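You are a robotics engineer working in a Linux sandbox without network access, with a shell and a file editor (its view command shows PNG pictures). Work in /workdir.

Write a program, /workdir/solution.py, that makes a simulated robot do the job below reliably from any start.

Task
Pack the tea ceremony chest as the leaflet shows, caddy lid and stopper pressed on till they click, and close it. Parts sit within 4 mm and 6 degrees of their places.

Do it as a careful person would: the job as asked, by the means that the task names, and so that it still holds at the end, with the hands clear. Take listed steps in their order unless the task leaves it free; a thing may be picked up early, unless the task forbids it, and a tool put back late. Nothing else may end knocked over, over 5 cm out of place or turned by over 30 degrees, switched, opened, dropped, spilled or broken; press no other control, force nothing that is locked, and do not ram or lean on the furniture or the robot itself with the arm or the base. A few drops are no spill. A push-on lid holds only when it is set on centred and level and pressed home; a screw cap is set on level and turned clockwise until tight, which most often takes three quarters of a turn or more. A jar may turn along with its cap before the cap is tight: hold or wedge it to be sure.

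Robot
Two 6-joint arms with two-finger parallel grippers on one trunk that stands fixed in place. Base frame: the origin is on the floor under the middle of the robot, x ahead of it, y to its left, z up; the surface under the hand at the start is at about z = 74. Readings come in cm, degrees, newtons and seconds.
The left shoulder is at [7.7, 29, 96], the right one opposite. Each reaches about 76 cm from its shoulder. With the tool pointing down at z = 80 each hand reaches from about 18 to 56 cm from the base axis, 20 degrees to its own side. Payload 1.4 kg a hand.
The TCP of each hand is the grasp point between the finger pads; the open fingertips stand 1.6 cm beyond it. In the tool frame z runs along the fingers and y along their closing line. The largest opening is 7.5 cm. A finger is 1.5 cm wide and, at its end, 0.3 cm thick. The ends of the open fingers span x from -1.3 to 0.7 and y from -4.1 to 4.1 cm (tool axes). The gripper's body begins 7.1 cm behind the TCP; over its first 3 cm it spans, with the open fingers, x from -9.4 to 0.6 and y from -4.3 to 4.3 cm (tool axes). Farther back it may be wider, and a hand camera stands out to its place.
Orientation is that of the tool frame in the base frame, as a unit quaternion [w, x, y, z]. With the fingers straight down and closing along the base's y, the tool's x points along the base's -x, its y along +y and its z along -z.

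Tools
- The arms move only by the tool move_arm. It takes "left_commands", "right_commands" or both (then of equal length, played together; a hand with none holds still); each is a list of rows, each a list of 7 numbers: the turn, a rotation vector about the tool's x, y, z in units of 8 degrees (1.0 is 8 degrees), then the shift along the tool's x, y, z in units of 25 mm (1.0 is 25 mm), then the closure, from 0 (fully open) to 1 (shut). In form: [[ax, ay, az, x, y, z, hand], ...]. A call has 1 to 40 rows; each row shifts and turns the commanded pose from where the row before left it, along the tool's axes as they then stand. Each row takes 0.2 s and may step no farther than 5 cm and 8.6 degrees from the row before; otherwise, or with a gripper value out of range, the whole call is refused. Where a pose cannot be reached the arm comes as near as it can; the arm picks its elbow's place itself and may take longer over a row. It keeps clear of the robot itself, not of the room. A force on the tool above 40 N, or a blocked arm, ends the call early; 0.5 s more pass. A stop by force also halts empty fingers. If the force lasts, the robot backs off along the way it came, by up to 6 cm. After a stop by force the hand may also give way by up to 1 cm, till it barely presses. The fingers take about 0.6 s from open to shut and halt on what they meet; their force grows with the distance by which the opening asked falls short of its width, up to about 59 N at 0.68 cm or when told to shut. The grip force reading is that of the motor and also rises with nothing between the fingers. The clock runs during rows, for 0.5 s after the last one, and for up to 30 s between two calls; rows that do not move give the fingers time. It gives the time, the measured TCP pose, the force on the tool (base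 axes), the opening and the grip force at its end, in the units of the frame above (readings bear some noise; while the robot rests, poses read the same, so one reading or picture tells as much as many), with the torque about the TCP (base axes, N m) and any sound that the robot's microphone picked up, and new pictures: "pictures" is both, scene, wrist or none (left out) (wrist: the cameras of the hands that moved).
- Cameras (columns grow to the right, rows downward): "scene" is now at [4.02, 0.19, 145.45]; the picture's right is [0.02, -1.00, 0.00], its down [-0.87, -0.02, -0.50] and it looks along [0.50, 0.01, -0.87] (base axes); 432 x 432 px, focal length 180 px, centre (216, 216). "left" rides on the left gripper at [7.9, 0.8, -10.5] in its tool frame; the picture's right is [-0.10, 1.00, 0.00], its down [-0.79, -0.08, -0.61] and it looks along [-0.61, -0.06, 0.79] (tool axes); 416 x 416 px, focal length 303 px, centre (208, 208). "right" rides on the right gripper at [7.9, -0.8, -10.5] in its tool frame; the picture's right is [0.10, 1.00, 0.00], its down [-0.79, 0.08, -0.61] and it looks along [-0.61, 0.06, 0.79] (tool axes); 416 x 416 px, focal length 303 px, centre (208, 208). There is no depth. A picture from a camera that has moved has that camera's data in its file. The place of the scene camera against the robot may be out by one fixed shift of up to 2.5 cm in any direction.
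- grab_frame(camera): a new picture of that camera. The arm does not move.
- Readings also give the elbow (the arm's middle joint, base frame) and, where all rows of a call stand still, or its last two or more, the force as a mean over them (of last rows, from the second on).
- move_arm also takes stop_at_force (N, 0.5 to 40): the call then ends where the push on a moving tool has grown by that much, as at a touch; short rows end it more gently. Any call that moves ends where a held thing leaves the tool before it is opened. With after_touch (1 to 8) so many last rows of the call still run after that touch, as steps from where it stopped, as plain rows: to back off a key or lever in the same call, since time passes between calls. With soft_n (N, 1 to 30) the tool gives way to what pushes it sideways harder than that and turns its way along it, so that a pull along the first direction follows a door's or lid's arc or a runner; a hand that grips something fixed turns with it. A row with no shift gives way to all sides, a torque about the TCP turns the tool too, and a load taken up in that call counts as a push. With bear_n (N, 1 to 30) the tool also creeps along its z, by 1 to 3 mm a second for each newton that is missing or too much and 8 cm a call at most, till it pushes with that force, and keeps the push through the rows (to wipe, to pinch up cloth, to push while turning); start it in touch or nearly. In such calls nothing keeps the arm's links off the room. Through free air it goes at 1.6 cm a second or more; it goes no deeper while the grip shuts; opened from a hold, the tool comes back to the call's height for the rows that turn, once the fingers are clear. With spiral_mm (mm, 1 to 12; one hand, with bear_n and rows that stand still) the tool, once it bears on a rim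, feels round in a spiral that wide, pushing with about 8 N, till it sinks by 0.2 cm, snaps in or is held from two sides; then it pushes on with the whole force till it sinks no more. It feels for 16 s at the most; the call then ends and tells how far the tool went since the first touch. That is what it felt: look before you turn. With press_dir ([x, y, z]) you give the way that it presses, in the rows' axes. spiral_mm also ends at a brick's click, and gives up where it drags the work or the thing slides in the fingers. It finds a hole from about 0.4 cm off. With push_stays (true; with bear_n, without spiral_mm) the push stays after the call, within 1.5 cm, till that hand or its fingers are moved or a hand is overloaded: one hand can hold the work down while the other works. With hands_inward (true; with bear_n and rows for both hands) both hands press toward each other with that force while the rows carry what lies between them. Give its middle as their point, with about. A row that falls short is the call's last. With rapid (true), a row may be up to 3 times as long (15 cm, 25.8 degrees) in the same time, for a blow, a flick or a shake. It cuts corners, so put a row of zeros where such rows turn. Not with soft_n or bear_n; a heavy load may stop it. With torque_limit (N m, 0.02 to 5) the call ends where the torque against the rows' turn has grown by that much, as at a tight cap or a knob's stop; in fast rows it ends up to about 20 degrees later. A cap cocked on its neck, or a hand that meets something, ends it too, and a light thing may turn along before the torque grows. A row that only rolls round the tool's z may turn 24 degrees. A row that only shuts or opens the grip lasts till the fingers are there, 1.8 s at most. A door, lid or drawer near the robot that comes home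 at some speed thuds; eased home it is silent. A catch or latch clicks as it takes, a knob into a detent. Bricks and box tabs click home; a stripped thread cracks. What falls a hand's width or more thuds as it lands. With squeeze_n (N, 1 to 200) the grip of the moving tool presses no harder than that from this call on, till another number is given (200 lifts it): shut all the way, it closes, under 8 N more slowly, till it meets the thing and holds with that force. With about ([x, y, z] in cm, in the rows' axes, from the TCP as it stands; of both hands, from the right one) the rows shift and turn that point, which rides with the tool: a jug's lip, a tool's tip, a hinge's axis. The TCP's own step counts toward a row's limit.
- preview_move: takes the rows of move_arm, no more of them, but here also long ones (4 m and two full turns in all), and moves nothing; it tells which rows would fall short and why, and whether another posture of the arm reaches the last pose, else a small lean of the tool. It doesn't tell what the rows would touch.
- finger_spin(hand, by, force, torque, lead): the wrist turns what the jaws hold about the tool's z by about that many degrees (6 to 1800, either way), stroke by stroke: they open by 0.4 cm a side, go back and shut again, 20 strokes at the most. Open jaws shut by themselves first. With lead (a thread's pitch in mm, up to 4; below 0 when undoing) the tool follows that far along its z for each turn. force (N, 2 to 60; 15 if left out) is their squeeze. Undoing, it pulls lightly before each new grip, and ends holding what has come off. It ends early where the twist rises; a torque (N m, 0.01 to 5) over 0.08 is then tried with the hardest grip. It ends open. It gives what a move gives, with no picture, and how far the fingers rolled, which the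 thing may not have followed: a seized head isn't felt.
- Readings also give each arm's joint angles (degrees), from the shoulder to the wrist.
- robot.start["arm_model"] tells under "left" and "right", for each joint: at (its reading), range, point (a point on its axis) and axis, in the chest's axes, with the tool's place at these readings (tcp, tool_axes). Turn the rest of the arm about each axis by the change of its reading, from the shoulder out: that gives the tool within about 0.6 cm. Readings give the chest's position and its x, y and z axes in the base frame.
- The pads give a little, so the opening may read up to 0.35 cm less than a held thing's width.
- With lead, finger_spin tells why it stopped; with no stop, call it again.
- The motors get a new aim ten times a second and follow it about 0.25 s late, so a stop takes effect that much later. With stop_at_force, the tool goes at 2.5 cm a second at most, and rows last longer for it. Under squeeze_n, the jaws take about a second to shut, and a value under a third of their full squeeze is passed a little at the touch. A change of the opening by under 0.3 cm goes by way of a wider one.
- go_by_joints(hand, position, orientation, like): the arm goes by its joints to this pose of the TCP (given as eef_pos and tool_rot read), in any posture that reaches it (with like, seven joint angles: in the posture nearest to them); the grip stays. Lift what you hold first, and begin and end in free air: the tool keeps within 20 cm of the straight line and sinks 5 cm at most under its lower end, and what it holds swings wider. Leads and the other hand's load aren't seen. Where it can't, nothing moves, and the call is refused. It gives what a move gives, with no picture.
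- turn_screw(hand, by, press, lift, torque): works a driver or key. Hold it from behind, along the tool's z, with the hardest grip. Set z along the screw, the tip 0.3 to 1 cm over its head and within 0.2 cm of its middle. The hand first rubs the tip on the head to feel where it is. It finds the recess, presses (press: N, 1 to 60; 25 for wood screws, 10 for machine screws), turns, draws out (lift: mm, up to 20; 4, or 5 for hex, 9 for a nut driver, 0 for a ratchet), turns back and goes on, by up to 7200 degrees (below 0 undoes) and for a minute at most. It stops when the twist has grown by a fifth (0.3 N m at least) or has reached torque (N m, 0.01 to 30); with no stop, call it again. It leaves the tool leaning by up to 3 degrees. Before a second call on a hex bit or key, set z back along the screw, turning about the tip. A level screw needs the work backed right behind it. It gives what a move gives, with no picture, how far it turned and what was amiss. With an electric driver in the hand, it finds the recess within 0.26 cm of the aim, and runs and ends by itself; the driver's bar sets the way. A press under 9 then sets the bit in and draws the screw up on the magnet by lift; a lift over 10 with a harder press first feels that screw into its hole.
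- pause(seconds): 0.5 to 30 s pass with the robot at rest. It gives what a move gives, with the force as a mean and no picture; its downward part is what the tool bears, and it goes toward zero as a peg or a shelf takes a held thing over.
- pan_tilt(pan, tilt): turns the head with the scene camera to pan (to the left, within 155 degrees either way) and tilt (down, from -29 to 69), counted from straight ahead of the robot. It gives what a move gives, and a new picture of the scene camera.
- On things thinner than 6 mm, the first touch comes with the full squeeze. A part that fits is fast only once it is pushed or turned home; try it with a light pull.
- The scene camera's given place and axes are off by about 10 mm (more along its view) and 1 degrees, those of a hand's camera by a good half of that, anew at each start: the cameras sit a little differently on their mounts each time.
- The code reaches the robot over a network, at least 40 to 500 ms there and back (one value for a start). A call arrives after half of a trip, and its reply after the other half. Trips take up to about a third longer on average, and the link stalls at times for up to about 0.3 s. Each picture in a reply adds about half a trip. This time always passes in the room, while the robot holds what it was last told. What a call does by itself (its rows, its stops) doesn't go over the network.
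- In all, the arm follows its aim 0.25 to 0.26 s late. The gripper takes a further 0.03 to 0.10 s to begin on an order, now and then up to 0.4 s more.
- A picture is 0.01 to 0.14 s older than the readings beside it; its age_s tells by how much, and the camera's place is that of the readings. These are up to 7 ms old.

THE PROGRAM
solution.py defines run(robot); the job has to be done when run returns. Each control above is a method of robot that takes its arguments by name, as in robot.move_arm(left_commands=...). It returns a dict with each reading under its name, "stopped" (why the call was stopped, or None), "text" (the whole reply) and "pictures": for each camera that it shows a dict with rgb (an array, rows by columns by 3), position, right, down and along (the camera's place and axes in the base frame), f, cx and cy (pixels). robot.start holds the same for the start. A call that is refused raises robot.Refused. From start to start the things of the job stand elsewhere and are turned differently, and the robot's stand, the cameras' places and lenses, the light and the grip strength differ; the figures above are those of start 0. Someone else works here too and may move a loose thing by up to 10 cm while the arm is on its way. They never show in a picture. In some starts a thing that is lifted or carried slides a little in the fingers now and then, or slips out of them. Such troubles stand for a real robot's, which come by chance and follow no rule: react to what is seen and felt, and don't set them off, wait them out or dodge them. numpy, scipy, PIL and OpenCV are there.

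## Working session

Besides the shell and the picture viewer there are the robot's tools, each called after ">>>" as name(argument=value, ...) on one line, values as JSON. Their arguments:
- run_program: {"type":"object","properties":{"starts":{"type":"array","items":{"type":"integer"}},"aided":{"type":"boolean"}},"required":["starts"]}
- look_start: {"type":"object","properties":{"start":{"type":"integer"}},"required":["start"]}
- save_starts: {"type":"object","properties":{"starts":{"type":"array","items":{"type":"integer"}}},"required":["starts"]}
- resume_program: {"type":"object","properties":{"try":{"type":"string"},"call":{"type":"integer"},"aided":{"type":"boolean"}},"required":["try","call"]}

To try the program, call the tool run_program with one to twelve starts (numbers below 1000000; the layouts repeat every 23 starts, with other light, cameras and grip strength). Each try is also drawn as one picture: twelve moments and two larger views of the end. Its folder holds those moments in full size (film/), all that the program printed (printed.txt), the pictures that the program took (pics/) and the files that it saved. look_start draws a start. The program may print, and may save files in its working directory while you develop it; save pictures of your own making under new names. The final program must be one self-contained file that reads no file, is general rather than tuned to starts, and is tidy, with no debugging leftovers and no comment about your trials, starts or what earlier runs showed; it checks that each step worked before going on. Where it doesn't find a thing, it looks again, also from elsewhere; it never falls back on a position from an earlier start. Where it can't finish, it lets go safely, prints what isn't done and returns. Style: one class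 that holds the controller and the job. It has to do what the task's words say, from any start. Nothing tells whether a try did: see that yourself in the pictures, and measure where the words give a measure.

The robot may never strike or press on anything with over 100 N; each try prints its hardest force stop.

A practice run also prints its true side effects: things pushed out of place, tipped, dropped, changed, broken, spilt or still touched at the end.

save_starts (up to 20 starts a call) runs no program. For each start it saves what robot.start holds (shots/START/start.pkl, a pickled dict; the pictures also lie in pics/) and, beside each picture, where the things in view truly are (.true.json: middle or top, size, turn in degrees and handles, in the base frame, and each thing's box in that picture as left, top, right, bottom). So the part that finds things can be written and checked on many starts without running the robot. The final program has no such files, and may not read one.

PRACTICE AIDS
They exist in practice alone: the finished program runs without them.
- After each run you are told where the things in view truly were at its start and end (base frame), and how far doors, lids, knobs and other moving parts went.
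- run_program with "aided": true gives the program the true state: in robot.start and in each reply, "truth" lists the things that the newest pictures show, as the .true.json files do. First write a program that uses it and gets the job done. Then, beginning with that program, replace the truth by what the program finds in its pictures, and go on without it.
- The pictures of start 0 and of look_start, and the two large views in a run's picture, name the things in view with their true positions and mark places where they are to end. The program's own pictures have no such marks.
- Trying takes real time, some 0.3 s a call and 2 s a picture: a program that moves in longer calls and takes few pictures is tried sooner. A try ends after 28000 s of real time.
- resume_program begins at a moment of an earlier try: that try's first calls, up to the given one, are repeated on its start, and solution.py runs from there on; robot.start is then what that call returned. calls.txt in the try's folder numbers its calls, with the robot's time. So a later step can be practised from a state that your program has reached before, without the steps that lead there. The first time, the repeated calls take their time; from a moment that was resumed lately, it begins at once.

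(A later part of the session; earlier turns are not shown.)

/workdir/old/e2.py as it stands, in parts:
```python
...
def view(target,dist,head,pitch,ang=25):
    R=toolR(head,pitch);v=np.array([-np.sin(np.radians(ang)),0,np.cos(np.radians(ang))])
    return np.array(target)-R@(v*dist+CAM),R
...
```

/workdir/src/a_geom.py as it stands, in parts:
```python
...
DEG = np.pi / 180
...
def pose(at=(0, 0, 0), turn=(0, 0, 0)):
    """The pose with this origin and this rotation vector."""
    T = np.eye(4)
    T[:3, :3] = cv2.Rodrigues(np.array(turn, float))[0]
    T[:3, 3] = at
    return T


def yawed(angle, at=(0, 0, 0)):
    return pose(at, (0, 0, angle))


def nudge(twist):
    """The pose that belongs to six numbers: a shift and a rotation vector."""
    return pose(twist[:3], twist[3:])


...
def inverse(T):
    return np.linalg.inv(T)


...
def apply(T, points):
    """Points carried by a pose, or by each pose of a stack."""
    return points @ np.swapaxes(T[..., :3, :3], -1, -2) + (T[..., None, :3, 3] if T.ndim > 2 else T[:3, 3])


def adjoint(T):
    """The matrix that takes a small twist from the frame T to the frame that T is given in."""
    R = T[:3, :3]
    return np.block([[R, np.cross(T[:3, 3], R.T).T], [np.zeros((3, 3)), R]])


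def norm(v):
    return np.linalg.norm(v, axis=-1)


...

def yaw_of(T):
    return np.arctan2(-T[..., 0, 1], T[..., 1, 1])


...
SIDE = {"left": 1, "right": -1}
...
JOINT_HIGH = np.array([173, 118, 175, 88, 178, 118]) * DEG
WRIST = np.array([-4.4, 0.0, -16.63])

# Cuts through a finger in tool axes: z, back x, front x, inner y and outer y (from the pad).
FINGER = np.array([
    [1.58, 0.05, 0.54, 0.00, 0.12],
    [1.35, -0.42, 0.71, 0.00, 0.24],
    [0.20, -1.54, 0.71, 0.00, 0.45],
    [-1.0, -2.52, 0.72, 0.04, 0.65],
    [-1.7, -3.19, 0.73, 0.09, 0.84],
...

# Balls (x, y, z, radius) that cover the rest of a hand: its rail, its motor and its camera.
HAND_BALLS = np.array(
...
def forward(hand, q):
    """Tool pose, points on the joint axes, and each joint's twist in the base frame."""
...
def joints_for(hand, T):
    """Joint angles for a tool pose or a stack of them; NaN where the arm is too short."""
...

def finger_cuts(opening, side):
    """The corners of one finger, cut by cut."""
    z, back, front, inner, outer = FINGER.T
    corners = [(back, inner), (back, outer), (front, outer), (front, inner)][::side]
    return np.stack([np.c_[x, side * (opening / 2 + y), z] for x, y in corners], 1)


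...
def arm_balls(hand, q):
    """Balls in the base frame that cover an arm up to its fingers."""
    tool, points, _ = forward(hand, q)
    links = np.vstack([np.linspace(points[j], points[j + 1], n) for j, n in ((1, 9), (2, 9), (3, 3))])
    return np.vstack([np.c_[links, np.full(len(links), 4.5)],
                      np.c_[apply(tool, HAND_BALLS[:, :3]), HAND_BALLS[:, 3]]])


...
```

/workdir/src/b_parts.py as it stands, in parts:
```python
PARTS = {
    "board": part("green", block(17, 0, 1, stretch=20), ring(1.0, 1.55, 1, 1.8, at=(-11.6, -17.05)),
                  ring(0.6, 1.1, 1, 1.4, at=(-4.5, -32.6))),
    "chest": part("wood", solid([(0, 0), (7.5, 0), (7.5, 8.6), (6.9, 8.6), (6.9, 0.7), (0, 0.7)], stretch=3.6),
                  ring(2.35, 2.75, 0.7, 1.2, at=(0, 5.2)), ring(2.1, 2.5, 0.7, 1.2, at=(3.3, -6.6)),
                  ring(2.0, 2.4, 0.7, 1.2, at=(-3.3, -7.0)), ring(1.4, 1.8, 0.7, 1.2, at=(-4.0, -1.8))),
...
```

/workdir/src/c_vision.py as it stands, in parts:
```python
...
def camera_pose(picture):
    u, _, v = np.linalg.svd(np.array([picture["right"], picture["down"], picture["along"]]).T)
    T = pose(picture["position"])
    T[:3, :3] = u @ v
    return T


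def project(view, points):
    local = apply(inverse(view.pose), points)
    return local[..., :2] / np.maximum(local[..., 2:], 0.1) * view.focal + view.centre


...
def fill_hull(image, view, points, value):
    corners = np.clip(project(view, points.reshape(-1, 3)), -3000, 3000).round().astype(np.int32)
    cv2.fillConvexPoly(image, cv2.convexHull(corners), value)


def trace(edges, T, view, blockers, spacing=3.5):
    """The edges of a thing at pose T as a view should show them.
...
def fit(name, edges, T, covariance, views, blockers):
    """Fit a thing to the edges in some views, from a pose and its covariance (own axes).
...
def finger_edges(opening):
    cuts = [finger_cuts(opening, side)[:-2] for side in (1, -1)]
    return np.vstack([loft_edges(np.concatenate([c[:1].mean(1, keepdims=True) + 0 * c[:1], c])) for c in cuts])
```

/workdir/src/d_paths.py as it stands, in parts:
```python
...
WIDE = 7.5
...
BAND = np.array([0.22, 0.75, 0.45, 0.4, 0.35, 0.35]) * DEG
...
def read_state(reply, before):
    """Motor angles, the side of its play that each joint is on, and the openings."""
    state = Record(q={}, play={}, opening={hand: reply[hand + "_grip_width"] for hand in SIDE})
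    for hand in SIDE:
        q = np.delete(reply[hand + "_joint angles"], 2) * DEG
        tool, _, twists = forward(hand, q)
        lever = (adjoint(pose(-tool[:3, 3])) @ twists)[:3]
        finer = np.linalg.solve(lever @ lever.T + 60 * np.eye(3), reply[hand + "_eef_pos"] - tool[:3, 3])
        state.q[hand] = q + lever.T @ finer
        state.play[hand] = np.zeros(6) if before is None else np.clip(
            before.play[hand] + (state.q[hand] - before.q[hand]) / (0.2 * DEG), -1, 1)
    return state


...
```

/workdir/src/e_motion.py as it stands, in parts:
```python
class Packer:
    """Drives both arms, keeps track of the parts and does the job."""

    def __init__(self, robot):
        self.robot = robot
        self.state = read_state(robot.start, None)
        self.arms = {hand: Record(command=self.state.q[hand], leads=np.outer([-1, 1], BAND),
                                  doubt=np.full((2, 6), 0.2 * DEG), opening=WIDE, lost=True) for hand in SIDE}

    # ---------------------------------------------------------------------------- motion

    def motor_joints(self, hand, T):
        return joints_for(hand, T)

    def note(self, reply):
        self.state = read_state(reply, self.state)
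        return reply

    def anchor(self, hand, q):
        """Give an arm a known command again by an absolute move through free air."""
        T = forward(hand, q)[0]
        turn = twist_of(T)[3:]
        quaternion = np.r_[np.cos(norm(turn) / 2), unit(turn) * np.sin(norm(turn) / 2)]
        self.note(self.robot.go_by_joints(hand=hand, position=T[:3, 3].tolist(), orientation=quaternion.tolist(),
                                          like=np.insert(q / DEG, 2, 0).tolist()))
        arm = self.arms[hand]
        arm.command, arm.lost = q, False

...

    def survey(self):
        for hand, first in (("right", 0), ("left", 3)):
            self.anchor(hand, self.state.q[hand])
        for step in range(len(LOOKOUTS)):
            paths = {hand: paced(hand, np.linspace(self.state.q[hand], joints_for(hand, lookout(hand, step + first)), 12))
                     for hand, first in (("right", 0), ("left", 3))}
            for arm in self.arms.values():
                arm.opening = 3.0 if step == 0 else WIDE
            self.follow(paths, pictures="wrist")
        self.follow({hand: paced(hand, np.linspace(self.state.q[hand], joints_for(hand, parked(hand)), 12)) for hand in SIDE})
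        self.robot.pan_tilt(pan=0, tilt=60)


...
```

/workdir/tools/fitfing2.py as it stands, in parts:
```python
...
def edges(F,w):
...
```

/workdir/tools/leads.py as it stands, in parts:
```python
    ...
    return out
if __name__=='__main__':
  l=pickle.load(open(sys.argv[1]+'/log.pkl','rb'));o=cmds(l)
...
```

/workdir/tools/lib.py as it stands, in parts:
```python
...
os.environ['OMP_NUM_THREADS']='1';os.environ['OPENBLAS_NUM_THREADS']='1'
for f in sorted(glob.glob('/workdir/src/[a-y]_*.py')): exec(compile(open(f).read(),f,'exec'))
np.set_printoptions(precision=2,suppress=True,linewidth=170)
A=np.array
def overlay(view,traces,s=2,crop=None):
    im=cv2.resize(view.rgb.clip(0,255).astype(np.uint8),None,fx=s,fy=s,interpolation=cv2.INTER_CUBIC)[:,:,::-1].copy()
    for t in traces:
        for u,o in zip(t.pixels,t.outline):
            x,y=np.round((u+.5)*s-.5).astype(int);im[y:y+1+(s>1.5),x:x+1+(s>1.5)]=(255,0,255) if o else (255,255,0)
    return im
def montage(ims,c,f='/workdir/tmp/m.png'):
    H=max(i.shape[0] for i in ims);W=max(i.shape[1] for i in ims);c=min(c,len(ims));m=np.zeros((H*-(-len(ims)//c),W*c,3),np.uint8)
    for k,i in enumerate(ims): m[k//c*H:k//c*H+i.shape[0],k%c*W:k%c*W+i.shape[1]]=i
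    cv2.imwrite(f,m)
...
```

```bash
cd /workdir && python - <<'E'
s=open('src/a_geom.py').read()
s=s.replace('''def finger_cuts(opening, side):''','''def strains(hand, q, play):
    """What sets each link off its motor's reading: a constant, gear play, and its load's size and side."""
    tool, points, twists = forward(hand, q)
    middles = np.vstack([points[0], (points[1:5] + points[2:]) / 2, apply(tool, np.array([-3.5, 0, -10]))])
    rise = twists[2] + np.outer(middles[:, 1], twists[3]) - np.outer(middles[:, 0], twists[4])
    load = 0.0981 * LINK_MASS @ np.tril(rise)
    side = np.tanh(load / 0.1)
    return np.array([np.ones(6), play * (1 - abs(side)), load, side])


def finger_cuts(opening, side):''').replace("WRIST = np.array([-4.4, 0.0, -16.63])\n","WRIST = np.array([-4.4, 0.0, -16.63])\nLINK_MASS = np.array([0.0, 1.4, 1.0, 0.45, 0.4, 0.75])\n")
open('src/a_geom.py','w').write(s)
s=open('src/e_motion.py').read()
a=s.index('    # ------');b=s.index('    def note');c=s.index('    def survey')
open('src/e_class.py','w').write('''# How little is known at first about each kind of strain, joint by joint, and how much is left over.
STRAIN_DOUBT = np.array([[1.0, 1.0, 1.0, 1.5, 1.5, 1.5], [0.2, 0, 0, 0.2, 0.2, 0.2],
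                         [0, 0.05, 0.08, 0.5, 0.5, 0.5], [0, 0, 0, 0.2, 0.2, 0.2]]) * DEG
DRIFT = 0.12 * DEG


class Packer:
    """Drives both arms, keeps track of the parts and does the job."""

    def __init__(self, robot):
        self.robot = robot
        self.state = read_state(robot.start, None)
        self.covariance = np.zeros((0, 0))
        self.arms = {hand: Record(command=self.state.q[hand], leads=np.outer([-1, 1], BAND), opening=WIDE,
                                  doubt=np.full((2, 6), 0.2 * DEG), lost=True, errors=np.zeros((5, 6)),
                                  slot=self.new_slot(np.r_[STRAIN_DOUBT.ravel(), np.full(6, DRIFT)]))
                     for hand in SIDE}
        self.nodes = {}
        for hand in SIDE:
            self.put(hand + " camera", camera_pose(robot.start["pictures"][hand]), hand)
            self.loosen(hand + " camera", (0.35, 0.35, 0.7), 0.35 * DEG)

''')
open('src/g_motion.py','w').write('    # ---------------------------------------------------------------------------- motion\n\n'+s[s.index('    def anchor'):c])
open('src/y_job.py','w').write(s[c:])
import os;os.remove('src/e_motion.py')
open('src/f_belief.py','w').write('''    # ---------------------------------------------------------------------------- belief
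    # One Kalman filter holds the errors of both arms and the poses of all cameras and parts.
    # Each pose is kept relative to what carries it: a hand, another part, or the room (None).

    def new_slot(self, sigmas):
        first = len(self.covariance)
        self.covariance = np.pad(self.covariance, (0, len(sigmas)))
        self.covariance[first:, first:] = np.diag(sigmas ** 2)
        return slice(first, first + len(sigmas))

    def note(self, reply):
        """Take in the readings of a reply; the farther an arm went, the less of its drift is known."""
        before, self.state = self.state, read_state(reply, self.state)
        for hand, arm in self.arms.items():
            keep = np.exp(-abs(self.state.q[hand] - before.q[hand]).max() / (30 * DEG))
            drift = np.arange(arm.slot.stop - 6, arm.slot.stop)
            arm.errors[-1] *= keep
            self.covariance[drift] *= keep
            self.covariance[:, drift] *= keep
            self.covariance[drift, drift] += (1 - keep ** 2) * DRIFT ** 2
        return reply

    def locate(self, name, state=None):
        """A pose in the base frame, and its twist for each of the filter's unknowns."""
        state, slope = state or self.state, np.zeros((6, len(self.covariance)))
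        if name is None:
            return np.eye(4), slope
        if name in SIDE:
            causes = np.vstack([state.strains[name], np.full(6, state is self.state)])
            T, _, twists = forward(name, state.q[name] + (causes * self.arms[name].errors).sum(0))
            slope[:, self.arms[name].slot] = np.hstack([twists * cause for cause in causes])
            return T, slope
        node = self.nodes[name]
        T, slope = self.locate(node.parent, state)
        slope[:, node.slot] = adjoint(T @ node.local)
        return T @ node.local, slope

    def at(self, name):
        return self.locate(name)[0]

    def motor_joints(self, hand, T):
        """The motor angles that truly bring the tool to a pose."""
        q, errors = joints_for(hand, T), self.arms[hand].errors
        return q - (strains(hand, q, self.state.play[hand]) * errors[:-1]).sum(0) - errors[-1]

    def relation(self, name, reference):
        """How each unknown moves a thing, in its own axes, against another."""
        T, slope = self.locate(name)
        return adjoint(inverse(T)) @ (slope - self.locate(reference)[1])

    def put(self, name, T, parent=None):
        """Take a thing to be exactly at a pose, carried by parent."""
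        slot = self.nodes[name].slot if name in self.nodes else self.new_slot(np.zeros(6))
        self.nodes[name] = Record(parent=parent, local=inverse(self.at(parent)) @ T, slot=slot)
        self.covariance[slot] = self.covariance[:, slot] = 0

    def attach(self, name, parent):
        """Hand a thing over to another carrier, keeping all that is known of its pose."""
        node, change = self.nodes[name], np.eye(len(self.covariance))
        change[node.slot] = self.relation(name, parent)
        self.covariance = change @ self.covariance @ change.T
        node.parent, node.local = parent, inverse(self.at(parent)) @ self.at(name)

    def loosen(self, name, shift, turn, frame=None):
        """Allow that a thing has moved by about so much, in the axes of a frame or in its own."""
        slot = self.nodes[name].slot
        self.covariance[slot, slot] += scatter(shift, turn, None if frame is None else inverse(self.at(name)) @ frame)

    def update(self, slope, information, pull):
        across = self.covariance @ slope.T
        gain = across @ inverse(np.eye(6) + information @ (slope @ across + FIT_FLOOR))
        step = gain @ pull
        self.covariance -= gain @ information @ across.T
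        self.covariance = (self.covariance + self.covariance.T) / 2
        for arm in self.arms.values():
            arm.errors += step[arm.slot].reshape(-1, 6)
        for node in self.nodes.values():
            node.local = node.local @ nudge(step[node.slot])

    def parts(self, *without):
        return {name: self.at(name) for name in PARTS if name in self.nodes and name not in without}

    # ---------------------------------------------------------------------------- seeing

    def views_of(self, reply):
        return [self.aligned(make_view(camera + " camera", picture, self.state))
                for camera, picture in reply["pictures"].items() if camera + " camera" in self.nodes]

    def aligned(self, view):
        """A view with its pose, and its mask of the robot, as they are now believed to have been."""
        view.pose = self.locate(view.camera, view.state)[0]
        mask_robot(view, {hand: self.locate(hand, view.state)[0] for hand in SIDE})
        return view

    def calibrate(self, hand, view):
        """Find how a hand's camera sits from the outline of the fingers."""
        slope, tool = self.relation(hand, view.camera), self.at(hand)
        whole = Record(**{**vars(view), "clear": view.frame, "pose": self.at(view.camera)})
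        guesses = [np.r_[depth * (inverse(tool) @ whole.pose)[:3, 2], 0, 0, 0] for depth in (-1.4, -0.7, 0, 0.7, 1.4)]
        fits = [fit(hand, finger_edges(view.state.opening[hand]), tool @ nudge(guess),
                    slope @ self.covariance @ slope.T + FIT_FLOOR, [whole], {}) for guess in guesses]
        guess, found = max(zip(guesses, fits), key=lambda pair: pair[1].match)
        self.update(slope, found.information, found.pull + found.information @ guess)
        self.aligned(view)
        return found

    def track(self, name, view):
        """Refine a part's pose in a new view.  True: it is there; False: it is not; None: out of sight."""
        slope, view.pose = self.relation(name, view.camera), self.at(view.camera)
        found = fit(name, PARTS[name].edges, self.at(name), slope @ self.covariance @ slope.T + FIT_FLOOR,
                    [view], self.parts("board"))
        if found is None or found.count < 14 or (found.share < 0.25 and found.count < 60):
            return None
        if found.match > 0.45 and found.surprise < 6:
            self.update(slope, found.information, found.pull)
        return found

''')
s=open('src/c_vision.py').read()
s=s.replace('''def project(view''','''def scatter(shift, turn, frame=None):
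    """The covariance of a twist that has these spreads in the axes of a frame."""
    root = adjoint(np.eye(4) if frame is None else frame) * np.r_[np.ones(3) * shift, np.ones(3) * turn]
    return root @ root.T


FIT_FLOOR = scatter(0.02, 0.1 * DEG)


def make_view(camera, picture, state):
    rgb = cv2.GaussianBlur(picture["rgb"].astype(np.float32), (0, 0), 0.6)
    return Record(camera=camera, state=state, rgb=rgb, focal=picture["f"], gains=np.ones(3),
                  centre=np.array([picture["cx"], picture["cy"]]) - 0.5,
                  frame=np.pad(np.ones(np.array(rgb.shape[:2]) - 6, np.float32), 3))


def mask_robot(view, tools):
    """Mark where in a view the robot does not hide the scene."""
    view.clear = view.frame.copy()
    for hand, tool in tools.items():
        bodies = [finger_cuts(view.state.opening[hand], side)[k:k + 2] for side in (1, -1) for k in range(len(FINGER) - 1)]
        for body in [*bodies, RAIL]:
            fill_hull(view.clear, view, apply(tool, body), 0)
        if view.camera != hand + " camera":
            balls = arm_balls(hand, view.state.q[hand])
            for ball in balls:
                fill_hull(view.clear, view, ball[:3] + ball[3] * directions(40), 0)
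    view.clear = cv2.erode(view.clear, np.ones((5, 5), np.uint8))


def project(view''').replace('''    corners = np.clip(project(view, points.reshape(-1, 3)), -3000, 3000).round().astype(np.int32)
    cv2.fillConvexPoly(image, cv2.convexHull(corners), value)''','''    points = points.reshape(-1, 3)
    points = points[(points - view.pose[:3, 3]) @ view.pose[:3, 2] > 1]
    if len(points):
        corners = np.clip(project(view, points), -9000, 9000).round().astype(np.int32)
        cv2.fillConvexPoly(image, cv2.convexHull(corners), value)''')
open('src/c_vision.py','w').write(s)
s=open('src/a_geom.py').read()
s=s.replace('''def yaw_of(T):''','''@lru_cache(None)
def directions(count):
    """Unit vectors spread evenly over the sphere."""
    z, angle = np.linspace(1, -1, count), np.arange(count) * 2.399963
    return np.c_[np.sqrt(1 - z * z) * np.cos(angle), np.sqrt(1 - z * z) * np.sin(angle), z]


def yaw_of(T):''').replace('''# Balls (x, y, z, radius) that''','''RAIL = np.array([[x, y, z] for x in (-9.4, 0.75) for y in (-4.6, 4.6) for z in (-7.0, -10.0)])

# Balls (x, y, z, radius) that''')
open('src/a_geom.py','w').write(s)
s=open('src/d_paths.py').read()
s=s.replace("Record(q={}, play={}, opening","Record(q={}, play={}, strains={}, opening").replace("""(0.2 * DEG), -1, 1)
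""","""(0.2 * DEG), -1, 1)
        state.strains[hand] = strains(hand, state.q[hand], state.play[hand])
""")
open('src/d_paths.py','w').write(s)
s=open('tools/lib.py').read()
s=s.replace("for f in sorted(glob.glob('/workdir/src/[a-y]_*.py')): exec(compile(open(f).read(),f,'exec'))","_s=''.join(open(f).read() for f in sorted(glob.glob('/workdir/src/[a-y]_*.py')));open('/workdir/tmp/all.py','w').write(_s);exec(compile(_s,'/workdir/tmp/all.py','exec'));cv2.setNumThreads(1)")
s+='''
SH={'tea chest':'chest','matcha bowl':'bowl','purple pad':'pad','red caddy':'caddy','black tube':'tube','bamboo whisk':'whisk','blue sweets jar':'jar','pink holder':'holder','linen roll':'linen','upper tier':'tier','scoop case':'case','folded hand fan':'fan','chest lid':'lid','caddy lid':'cap','straw stopper':'stopper','green work board':'board'}
def load(tag):
    d=sorted(glob.glob('/workdir/runs/*start%s'%tag))[-1] if str(tag).isdigit() else '/workdir/runs/'+tag
    return pickle.load(open(d+'/log.pkl','rb'))
def first_truth(l):
    T={}
    for n,k,r in l[::-1]:
        for t in r.get('truth') or []:
            if t['name'] in SH: T[SH[t['name']]]=t
    return T
def tpose(n,t):
    z=t['foot_top_z'][0];return yawed((t['yaw']+90)*DEG*(not PARTS[n].round),[*t['centre'][:2],z])
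'''
open('tools/lib.py','w').write(s)
E
cat > tools/t_filter.py <<'E'
from lib import *
def replay(tag,show=False,verbose=False):
    l=load(tag);P=Packer(Record(start=l[0][2]));tr=first_truth(l);V=[];ims=[];M={}
    for n,t in tr.items():
        if t['tilt']==0: P.put(n,tpose(n,t));P.loosen(n,(.04,.04,.005),(0,0,0 if PARTS[n].round else .3*DEG))
    for i,(c,k,r) in enumerate(l):
        if i: P.note(r)
        for v in P.views_of(r) if r.get('pictures') else []:
            h=v.camera.split()[0]
            if i==0 or v.state.opening[h]<5: f=P.calibrate(h,v);M.setdefault('fing',[]).append((f.match,f.surprise))
            o=[]
            for n in P.parts():
                f=P.track(n,v)
                if f: M.setdefault(n,[]).append((f.match,f.surprise));o.append('%s %.2f/%.1f'%(n,f.match,f.surprise))
            v.pose=P.at(v.camera);v.i=i;v.n=len(o);V.append(v)
            if verbose: print(i,h[0],P.arms[h].errors[-1]/DEG,P.state.play[h],*o[:3])
    return P,V,M
if __name__=='__main__':
    t=time.time();P,V,M=replay(sys.argv[1],verbose=len(sys.argv)>2);print(time.time()-t,len(V))
    print({n:A(m).mean(0).round(2).tolist() for n,m in M.items()})
    for h in SIDE: print(np.c_[P.arms[h].errors[:4]/DEG,np.sqrt(np.diag(P.covariance))[P.arms[h].slot].reshape(5,6)[:4]/DEG])
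    W=P.parts();R=[v for v in V if v.camera[0]=='r']
    montage([overlay(v,[trace(PARTS[n].edges,T,v,W) for n,T in W.items()])[::-1,::-1] for v in (R[1],R[7],R[9],R[-1])],2)
E
python tools/t_filter.py 119
```

```text
6.177277565002441 51
{'fing': [0.85, 1.64], 'board': [0.7, 1.45], 'bowl': [0.46, 1.35], 'jar': [0.7, 1.09], 'cap': [0.85, 1.49], 'tube': [0.6, 1.55], 'whisk': [0.73, 1.26], 'stopper': [0.82, 1.6], 'chest': [0.71, 1.48], 'tier': [0.62, 0.92], 'lid': [0.71, 0.9], 'caddy': [0.6, 0.9], 'fan': [0.77, 1.51], 'case': [0.47, 1.56], 'holder': [0.72, 1.75], 'pad': [0.75, 1.31], 'linen': [0.7, 1.24]}
[[ 1.05  0.92 -1.38  1.88  2.78 -0.04  0.06  0.19  0.4   0.12  0.07  0.15]
 [-0.17  0.    0.   -0.25 -0.08 -0.02  0.05  0.    0.    0.08  0.05  0.07]
 [ 0.   -0.03  0.06  0.19  0.03  0.    0.    0.02  0.07  0.37  0.49  0.5 ]
 [ 0.    0.    0.    0.01  0.05  0.    0.    0.    0.    0.11  0.15  0.2 ]]
[[ 0.13 -1.17  0.45 -0.81  0.49  2.05  0.05  0.2   0.4   0.11  0.07  0.15]
 [-0.17  0.    0.   -0.09 -0.09 -0.03  0.02  0.    0.    0.08  0.03  0.02]
 [ 0.   -0.05 -0.05 -0.02 -0.15 -0.    0.    0.02  0.07  0.36  0.49  0.5 ]
 [ 0.    0.    0.   -0.03 -0.22 -0.    0.    0.    0.    0.1   0.15  0.2 ]]
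```

View /workdir/tmp/m.png

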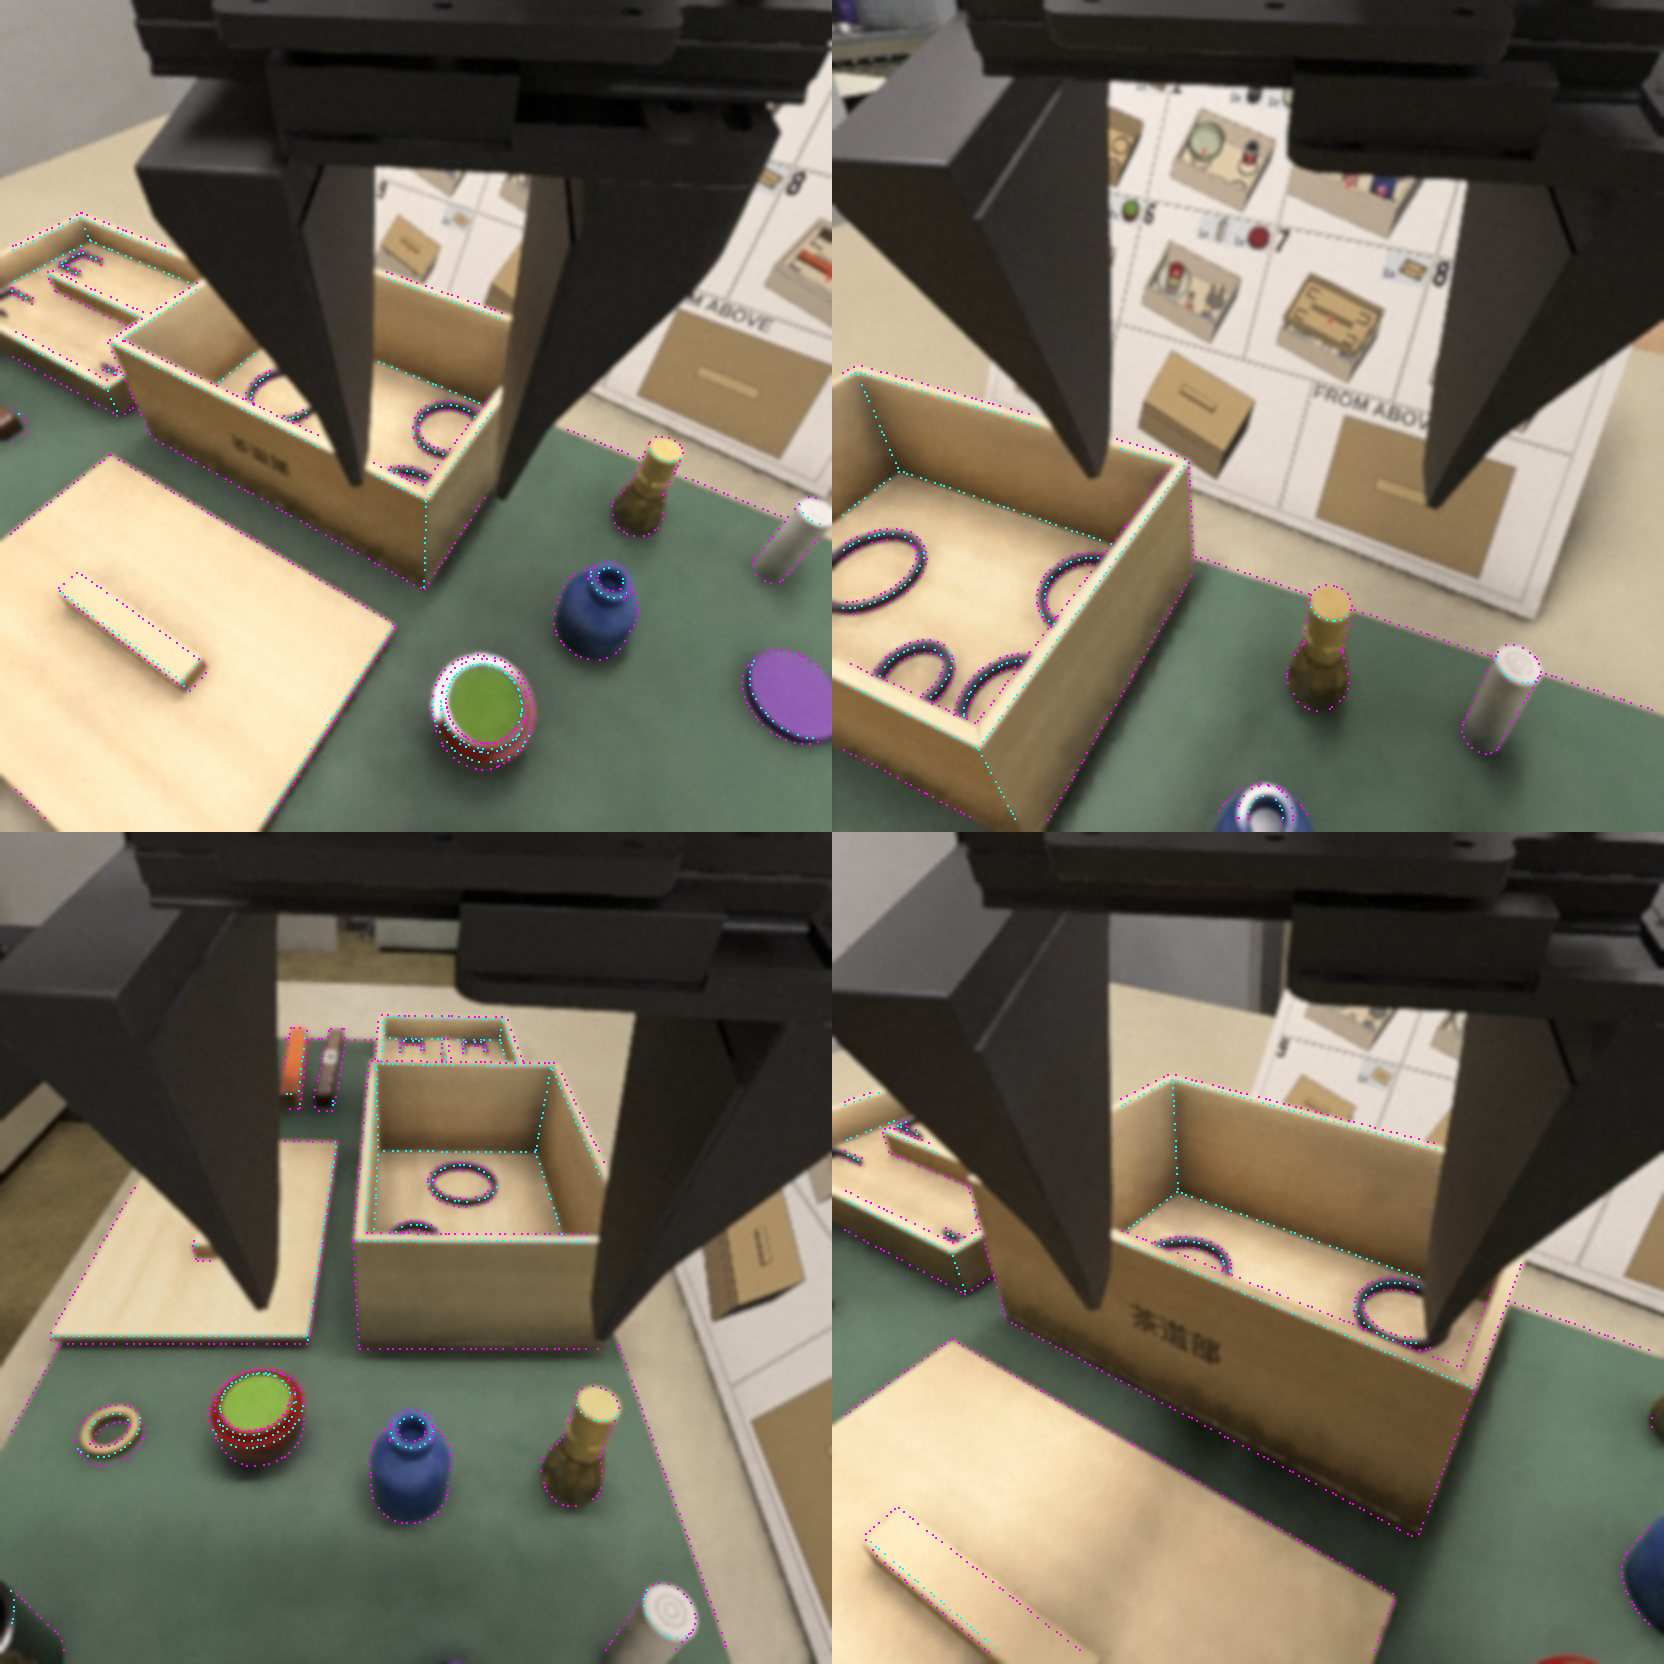

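```bash
cd /workdir && cat > tools/cache.py <<'E'
from t_filter import *
from multiprocessing import Pool
def one(tag):
    P,V,M=replay(tag);W=P.parts();out=[]
    for v in V:
        if v.i==0 or (int(tag)>110 and v.i>18) or v.n<2: continue
        out.append(dict(rgb=v.rgb.astype(np.float16),clear=v.clear>.5,pose=v.pose,focal=v.focal,centre=v.centre,camera=v.camera,i=v.i))
    pickle.dump((W,out),open(f'/workdir/tmp/c{tag}.pkl','wb'))
    return tag,[(P.arms[h].errors[:4]/DEG) for h in SIDE]
TAGS='100 101 102 107 116 117 118 119 120 121 127 129 132 135 137'.split()
def cached(tag):
    W,out=pickle.load(open(f'/workdir/tmp/c{tag}.pkl','rb'))
    return W,[Record(**{**d,'rgb':d['rgb'].astype(np.float32),'clear':d['clear'].astype(np.float32),'gains':np.ones(3)}) for d in out]
if __name__=='__main__':
    R=Pool(2).map(one,TAGS);E=A([e for t,ee in R for e in ee]);print(np.c_[E.mean(0),E.std(0)])
E
python tools/cache.py; cat > tools/closeups.py <<'E'
from cache import *
names=sys.argv[1].split(',');B={n:[] for n in names}
for tag in TAGS:
    W,V=cached(tag)
    for n in names:
        if n not in W: continue
        c=[]
        for v in V:
            t=trace(PARTS[n].edges,W[n],v,W,2.5)
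            if t.share>.4 and len(t.pixels)>30:
                m=apply(W[n],PARTS[n].middle);d=norm(m-v.pose[:3,3]);u=project(v,m);r=PARTS[n].radius*v.focal/d*.95
                if min(u)>r and max(u)<416-r:
                    s=130/r;im=cv2.warpAffine(v.rgb,A([[s,0,130-s*u[0]],[0,s,130-s*u[1]]]),(260,260),flags=cv2.INTER_CUBIC).clip(0,255).astype(np.uint8)[:,:,::-1].copy()
                    for p,o in zip((t.pixels-u)*s+130,t.outline): x,y=p.round().astype(int);im[y:y+2,x:x+2]=(255,0,255) if o else (255,255,0)
                    c.append((d/t.share**.5,im[::-1,::-1]))
        if c: B[n].append(min(c,key=lambda x:x[0]))
montage([im for n in names for d,im in sorted(B[n],key=lambda x:x[0])[:6]],6)
E
python tools/closeups.py bowl,jar,caddy,cap,stopper,holder
```

```text
[[-0.1  -0.21 -0.25  0.29 -0.07 -0.08  0.71  1.78  1.36  1.92  1.17  2.07]
 [-0.13  0.    0.   -0.1  -0.07 -0.05  0.08  0.    0.    0.15  0.09  0.08]
 [ 0.   -0.02  0.   -0.1  -0.07 -0.    0.    0.05  0.06  0.32  0.09  0.  ]
 [ 0.    0.    0.    0.01 -0.11 -0.    0.    0.    0.    0.09  0.13  0.  ]]
```

View /workdir/tmp/m.png

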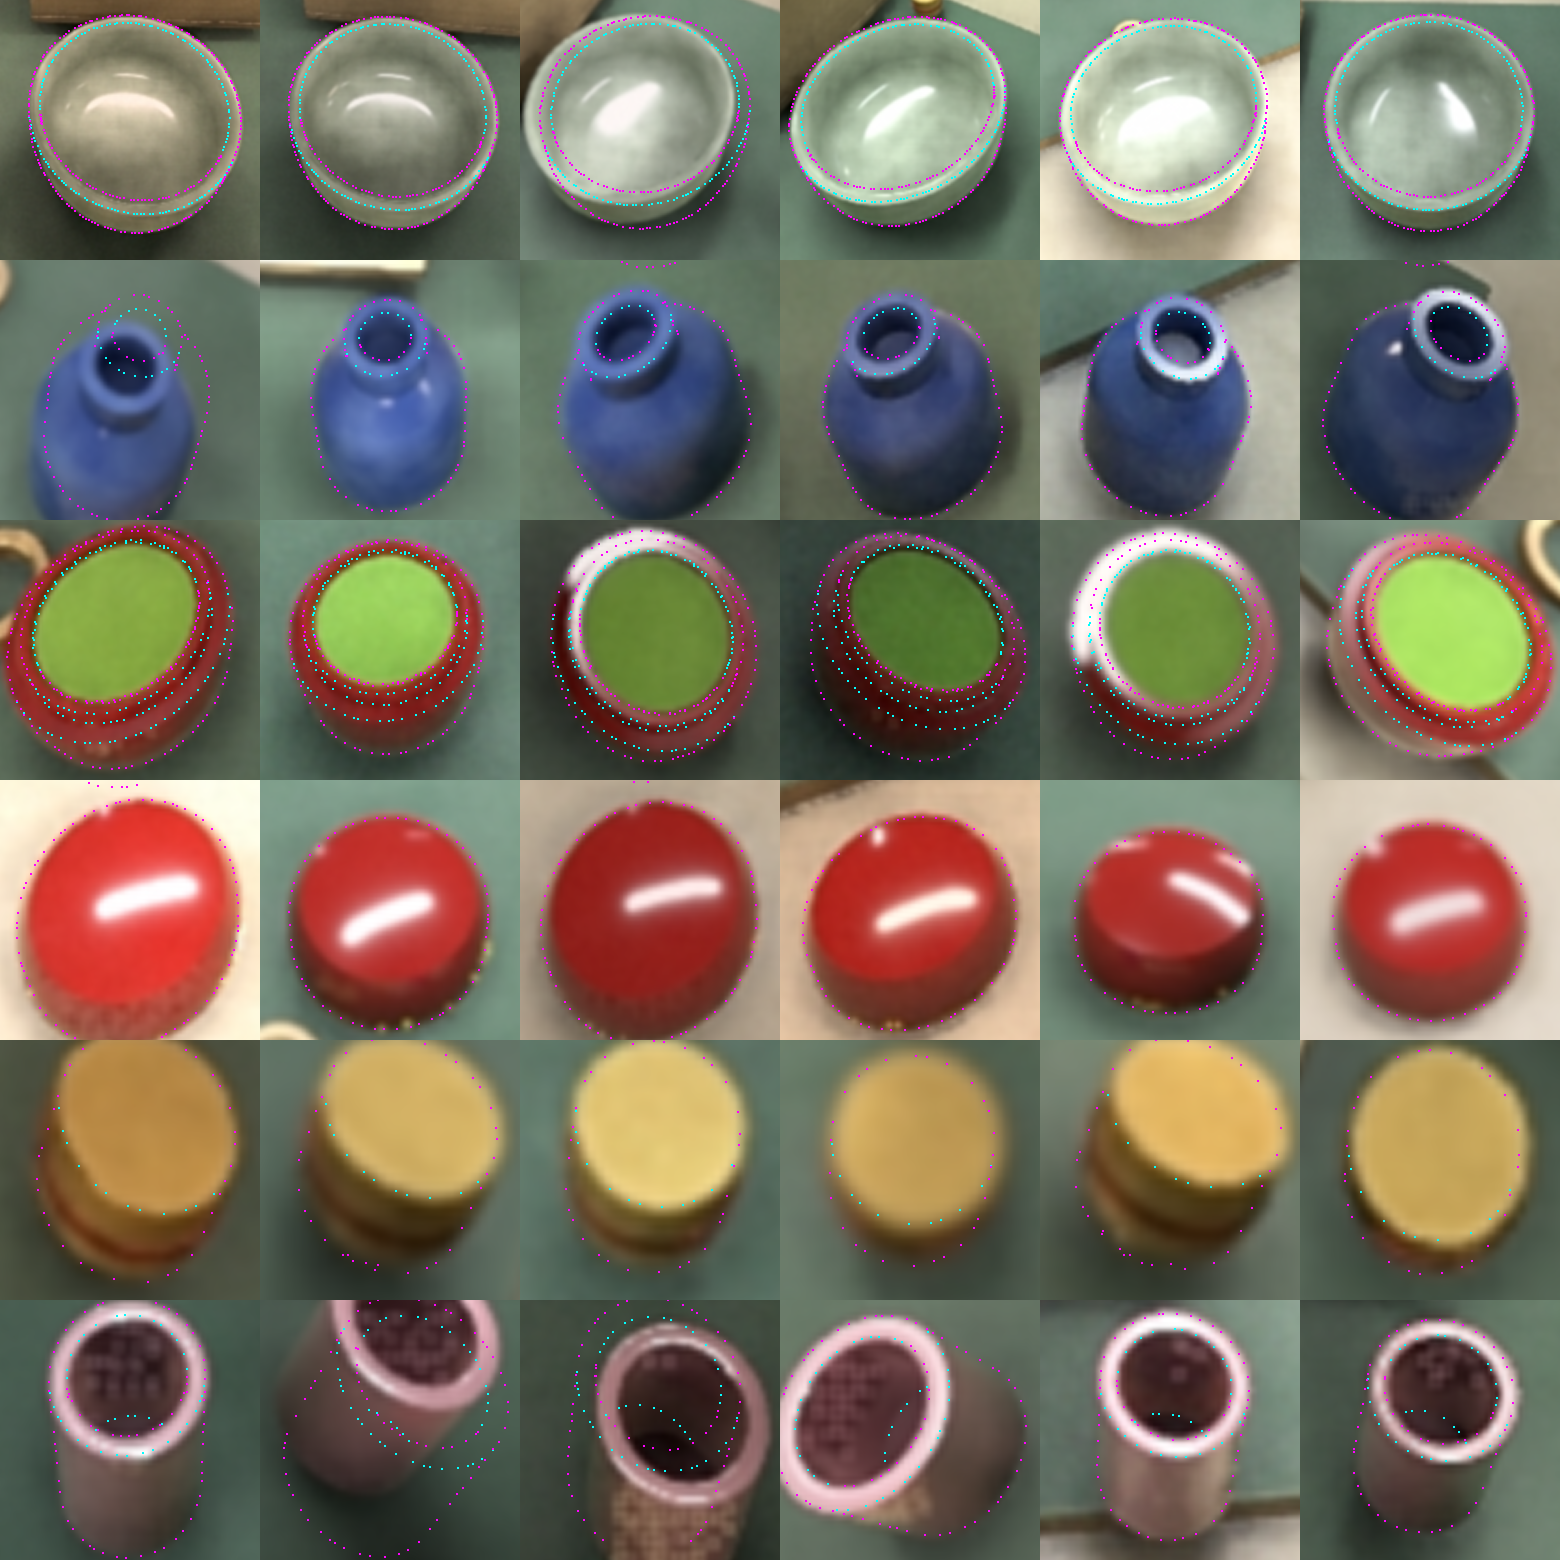

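```bash
cd /workdir && cat > tools/colours.py <<'E'
from cache import *
def gather():
  D={}
  for tag in TAGS:
    W,V=cached(tag)
    for v in V:
        lab=np.zeros(v.clear.shape,np.uint8);names=['','table']
        fill_hull(lab,v,apply(W['board'],A([[x,y,0] for x in np.linspace(-19,19,9) for y in np.linspace(-58,58,19)])),1)
        for n in sorted(W,key=lambda n:(n!='board',-norm(W[n][:3,3]-v.pose[:3,3]))):
            names.append(n);fill_hull(lab,v,apply(W[n],PARTS[n].edges[:,:3]),len(names)-1)
        for k,n in enumerate(names):
            m=cv2.erode(((lab==k)&(v.clear>.5)).astype(np.uint8),np.ones((5,5)))>0
            if k and m.sum()>20: p=v.rgb[m];D.setdefault((tag,v.camera[0]),{}).setdefault(n,[]).append(p[np.random.randint(len(p),size=min(len(p),300))])
  return {k:{n:np.vstack(p) for n,p in d.items()} for k,d in D.items()}
if __name__=='__main__':
  D=gather();pickle.dump(D,open('tmp/col.pkl','wb'))
  for k,d in D.items():
    if k[1]=='r': print(k[0],*['%s %s'%(n,np.median(d[n],0).astype(int)) for n in('table','board','lid','linen','bowl','stopper') if n in d])
  ims=[]
  for n in ['table',*PARTS]:
    p=np.vstack([d[n]*A([200,190,170])/np.median(d['table'],0) for d in D.values() if n in d])
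    L=np.log(p+8);a=L[:,0]-L[:,1];b=L[:,2]-L[:,1];l=L.mean(1)
    h1=np.histogram2d(b,a,200,[[-1,1],[-.6,1.4]])[0];h2=np.histogram2d(l,a,200,[[2,6],[-.6,1.4]])[0]
    im=np.hstack([h1/h1.max(),h2/h2.max()])**.4;im=cv2.applyColorMap((im*255).astype(np.uint8),cv2.COLORMAP_INFERNO)
    im[::20,::4]=110;im[::4,::20]=110;im[100,:200]=im[:,60]=im[:,260]=160;im[:,0]=im[0]=255;cv2.putText(im,n,(110,15),0,.55,(255,255,255));ims.append(im)
  montage(ims,4)
E
python tools/colours.py
```

```text
100 table [182 180 161] board [ 92 118 103] lid [230 220 183] linen [111 118 111] bowl [111 126 111] stopper [158 137  77]
101 table [182 171 145] board [ 89 108  90] lid [213 190 149] linen [154 145 122] bowl [124 133 111]
102 table [195 192 161] board [102 130 107] lid [247 232 181] linen [127 128 107] bowl [129 145 121] stopper [167 144  80]
107 table [208 203 180] board [106 133 116] lid [247 236 199] linen [140 144 135] bowl [147 162 144] stopper [223 194 114]
116 table [220 211 184] board [106 129 111] lid [244 230 191] linen [176 175 162] bowl [146 158 139] stopper [205 175 102]
117 table [211 180 145] board [100 108  86] lid [248 206 156] linen [124 111  94] bowl [131 126 101] stopper [190 142  73]
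118 table [181 165 140] board [ 89 103  87] lid [221 192 151] linen [147 135 119] bowl [123 127 107] stopper [218 177  99]
119 table [197 182 155] board [100 119  99] lid [240 218 177] linen [111 109  97] bowl [141 146 126] stopper [168 137  78]
120 table [214 201 179] board [110 131 114] lid [232 218 188] linen [138 144 129] bowl [144 151 135] stopper [171 153 132]
121 table [234 225 194] board [120 147 126] lid [254 253 215] linen [177 171 153] bowl [168 179 157] stopper [209 177 101]
127 table [200 195 171] board [ 97 123 106] lid [232 220 183] linen [132 138 129] bowl [137 152 133] stopper [233 208 126]
129 table [240 234 202] board [119 146 123] lid [254 254 212] linen [250 251 249] bowl [151 167 143] stopper [150 128  67]
132 table [191 190 174] board [ 95 121 110] lid [223 217 192] bowl [131 146 136] stopper [209 185 113]
135 table [226 210 182] board [121 137 114] lid [252 233 195] bowl [162 168 144] stopper [224 182  98]
137 table [220 208 178] board [113 137 114] lid [254 250 202] linen [133 132 113] bowl [142 152 128] stopper [199 167  90]
```

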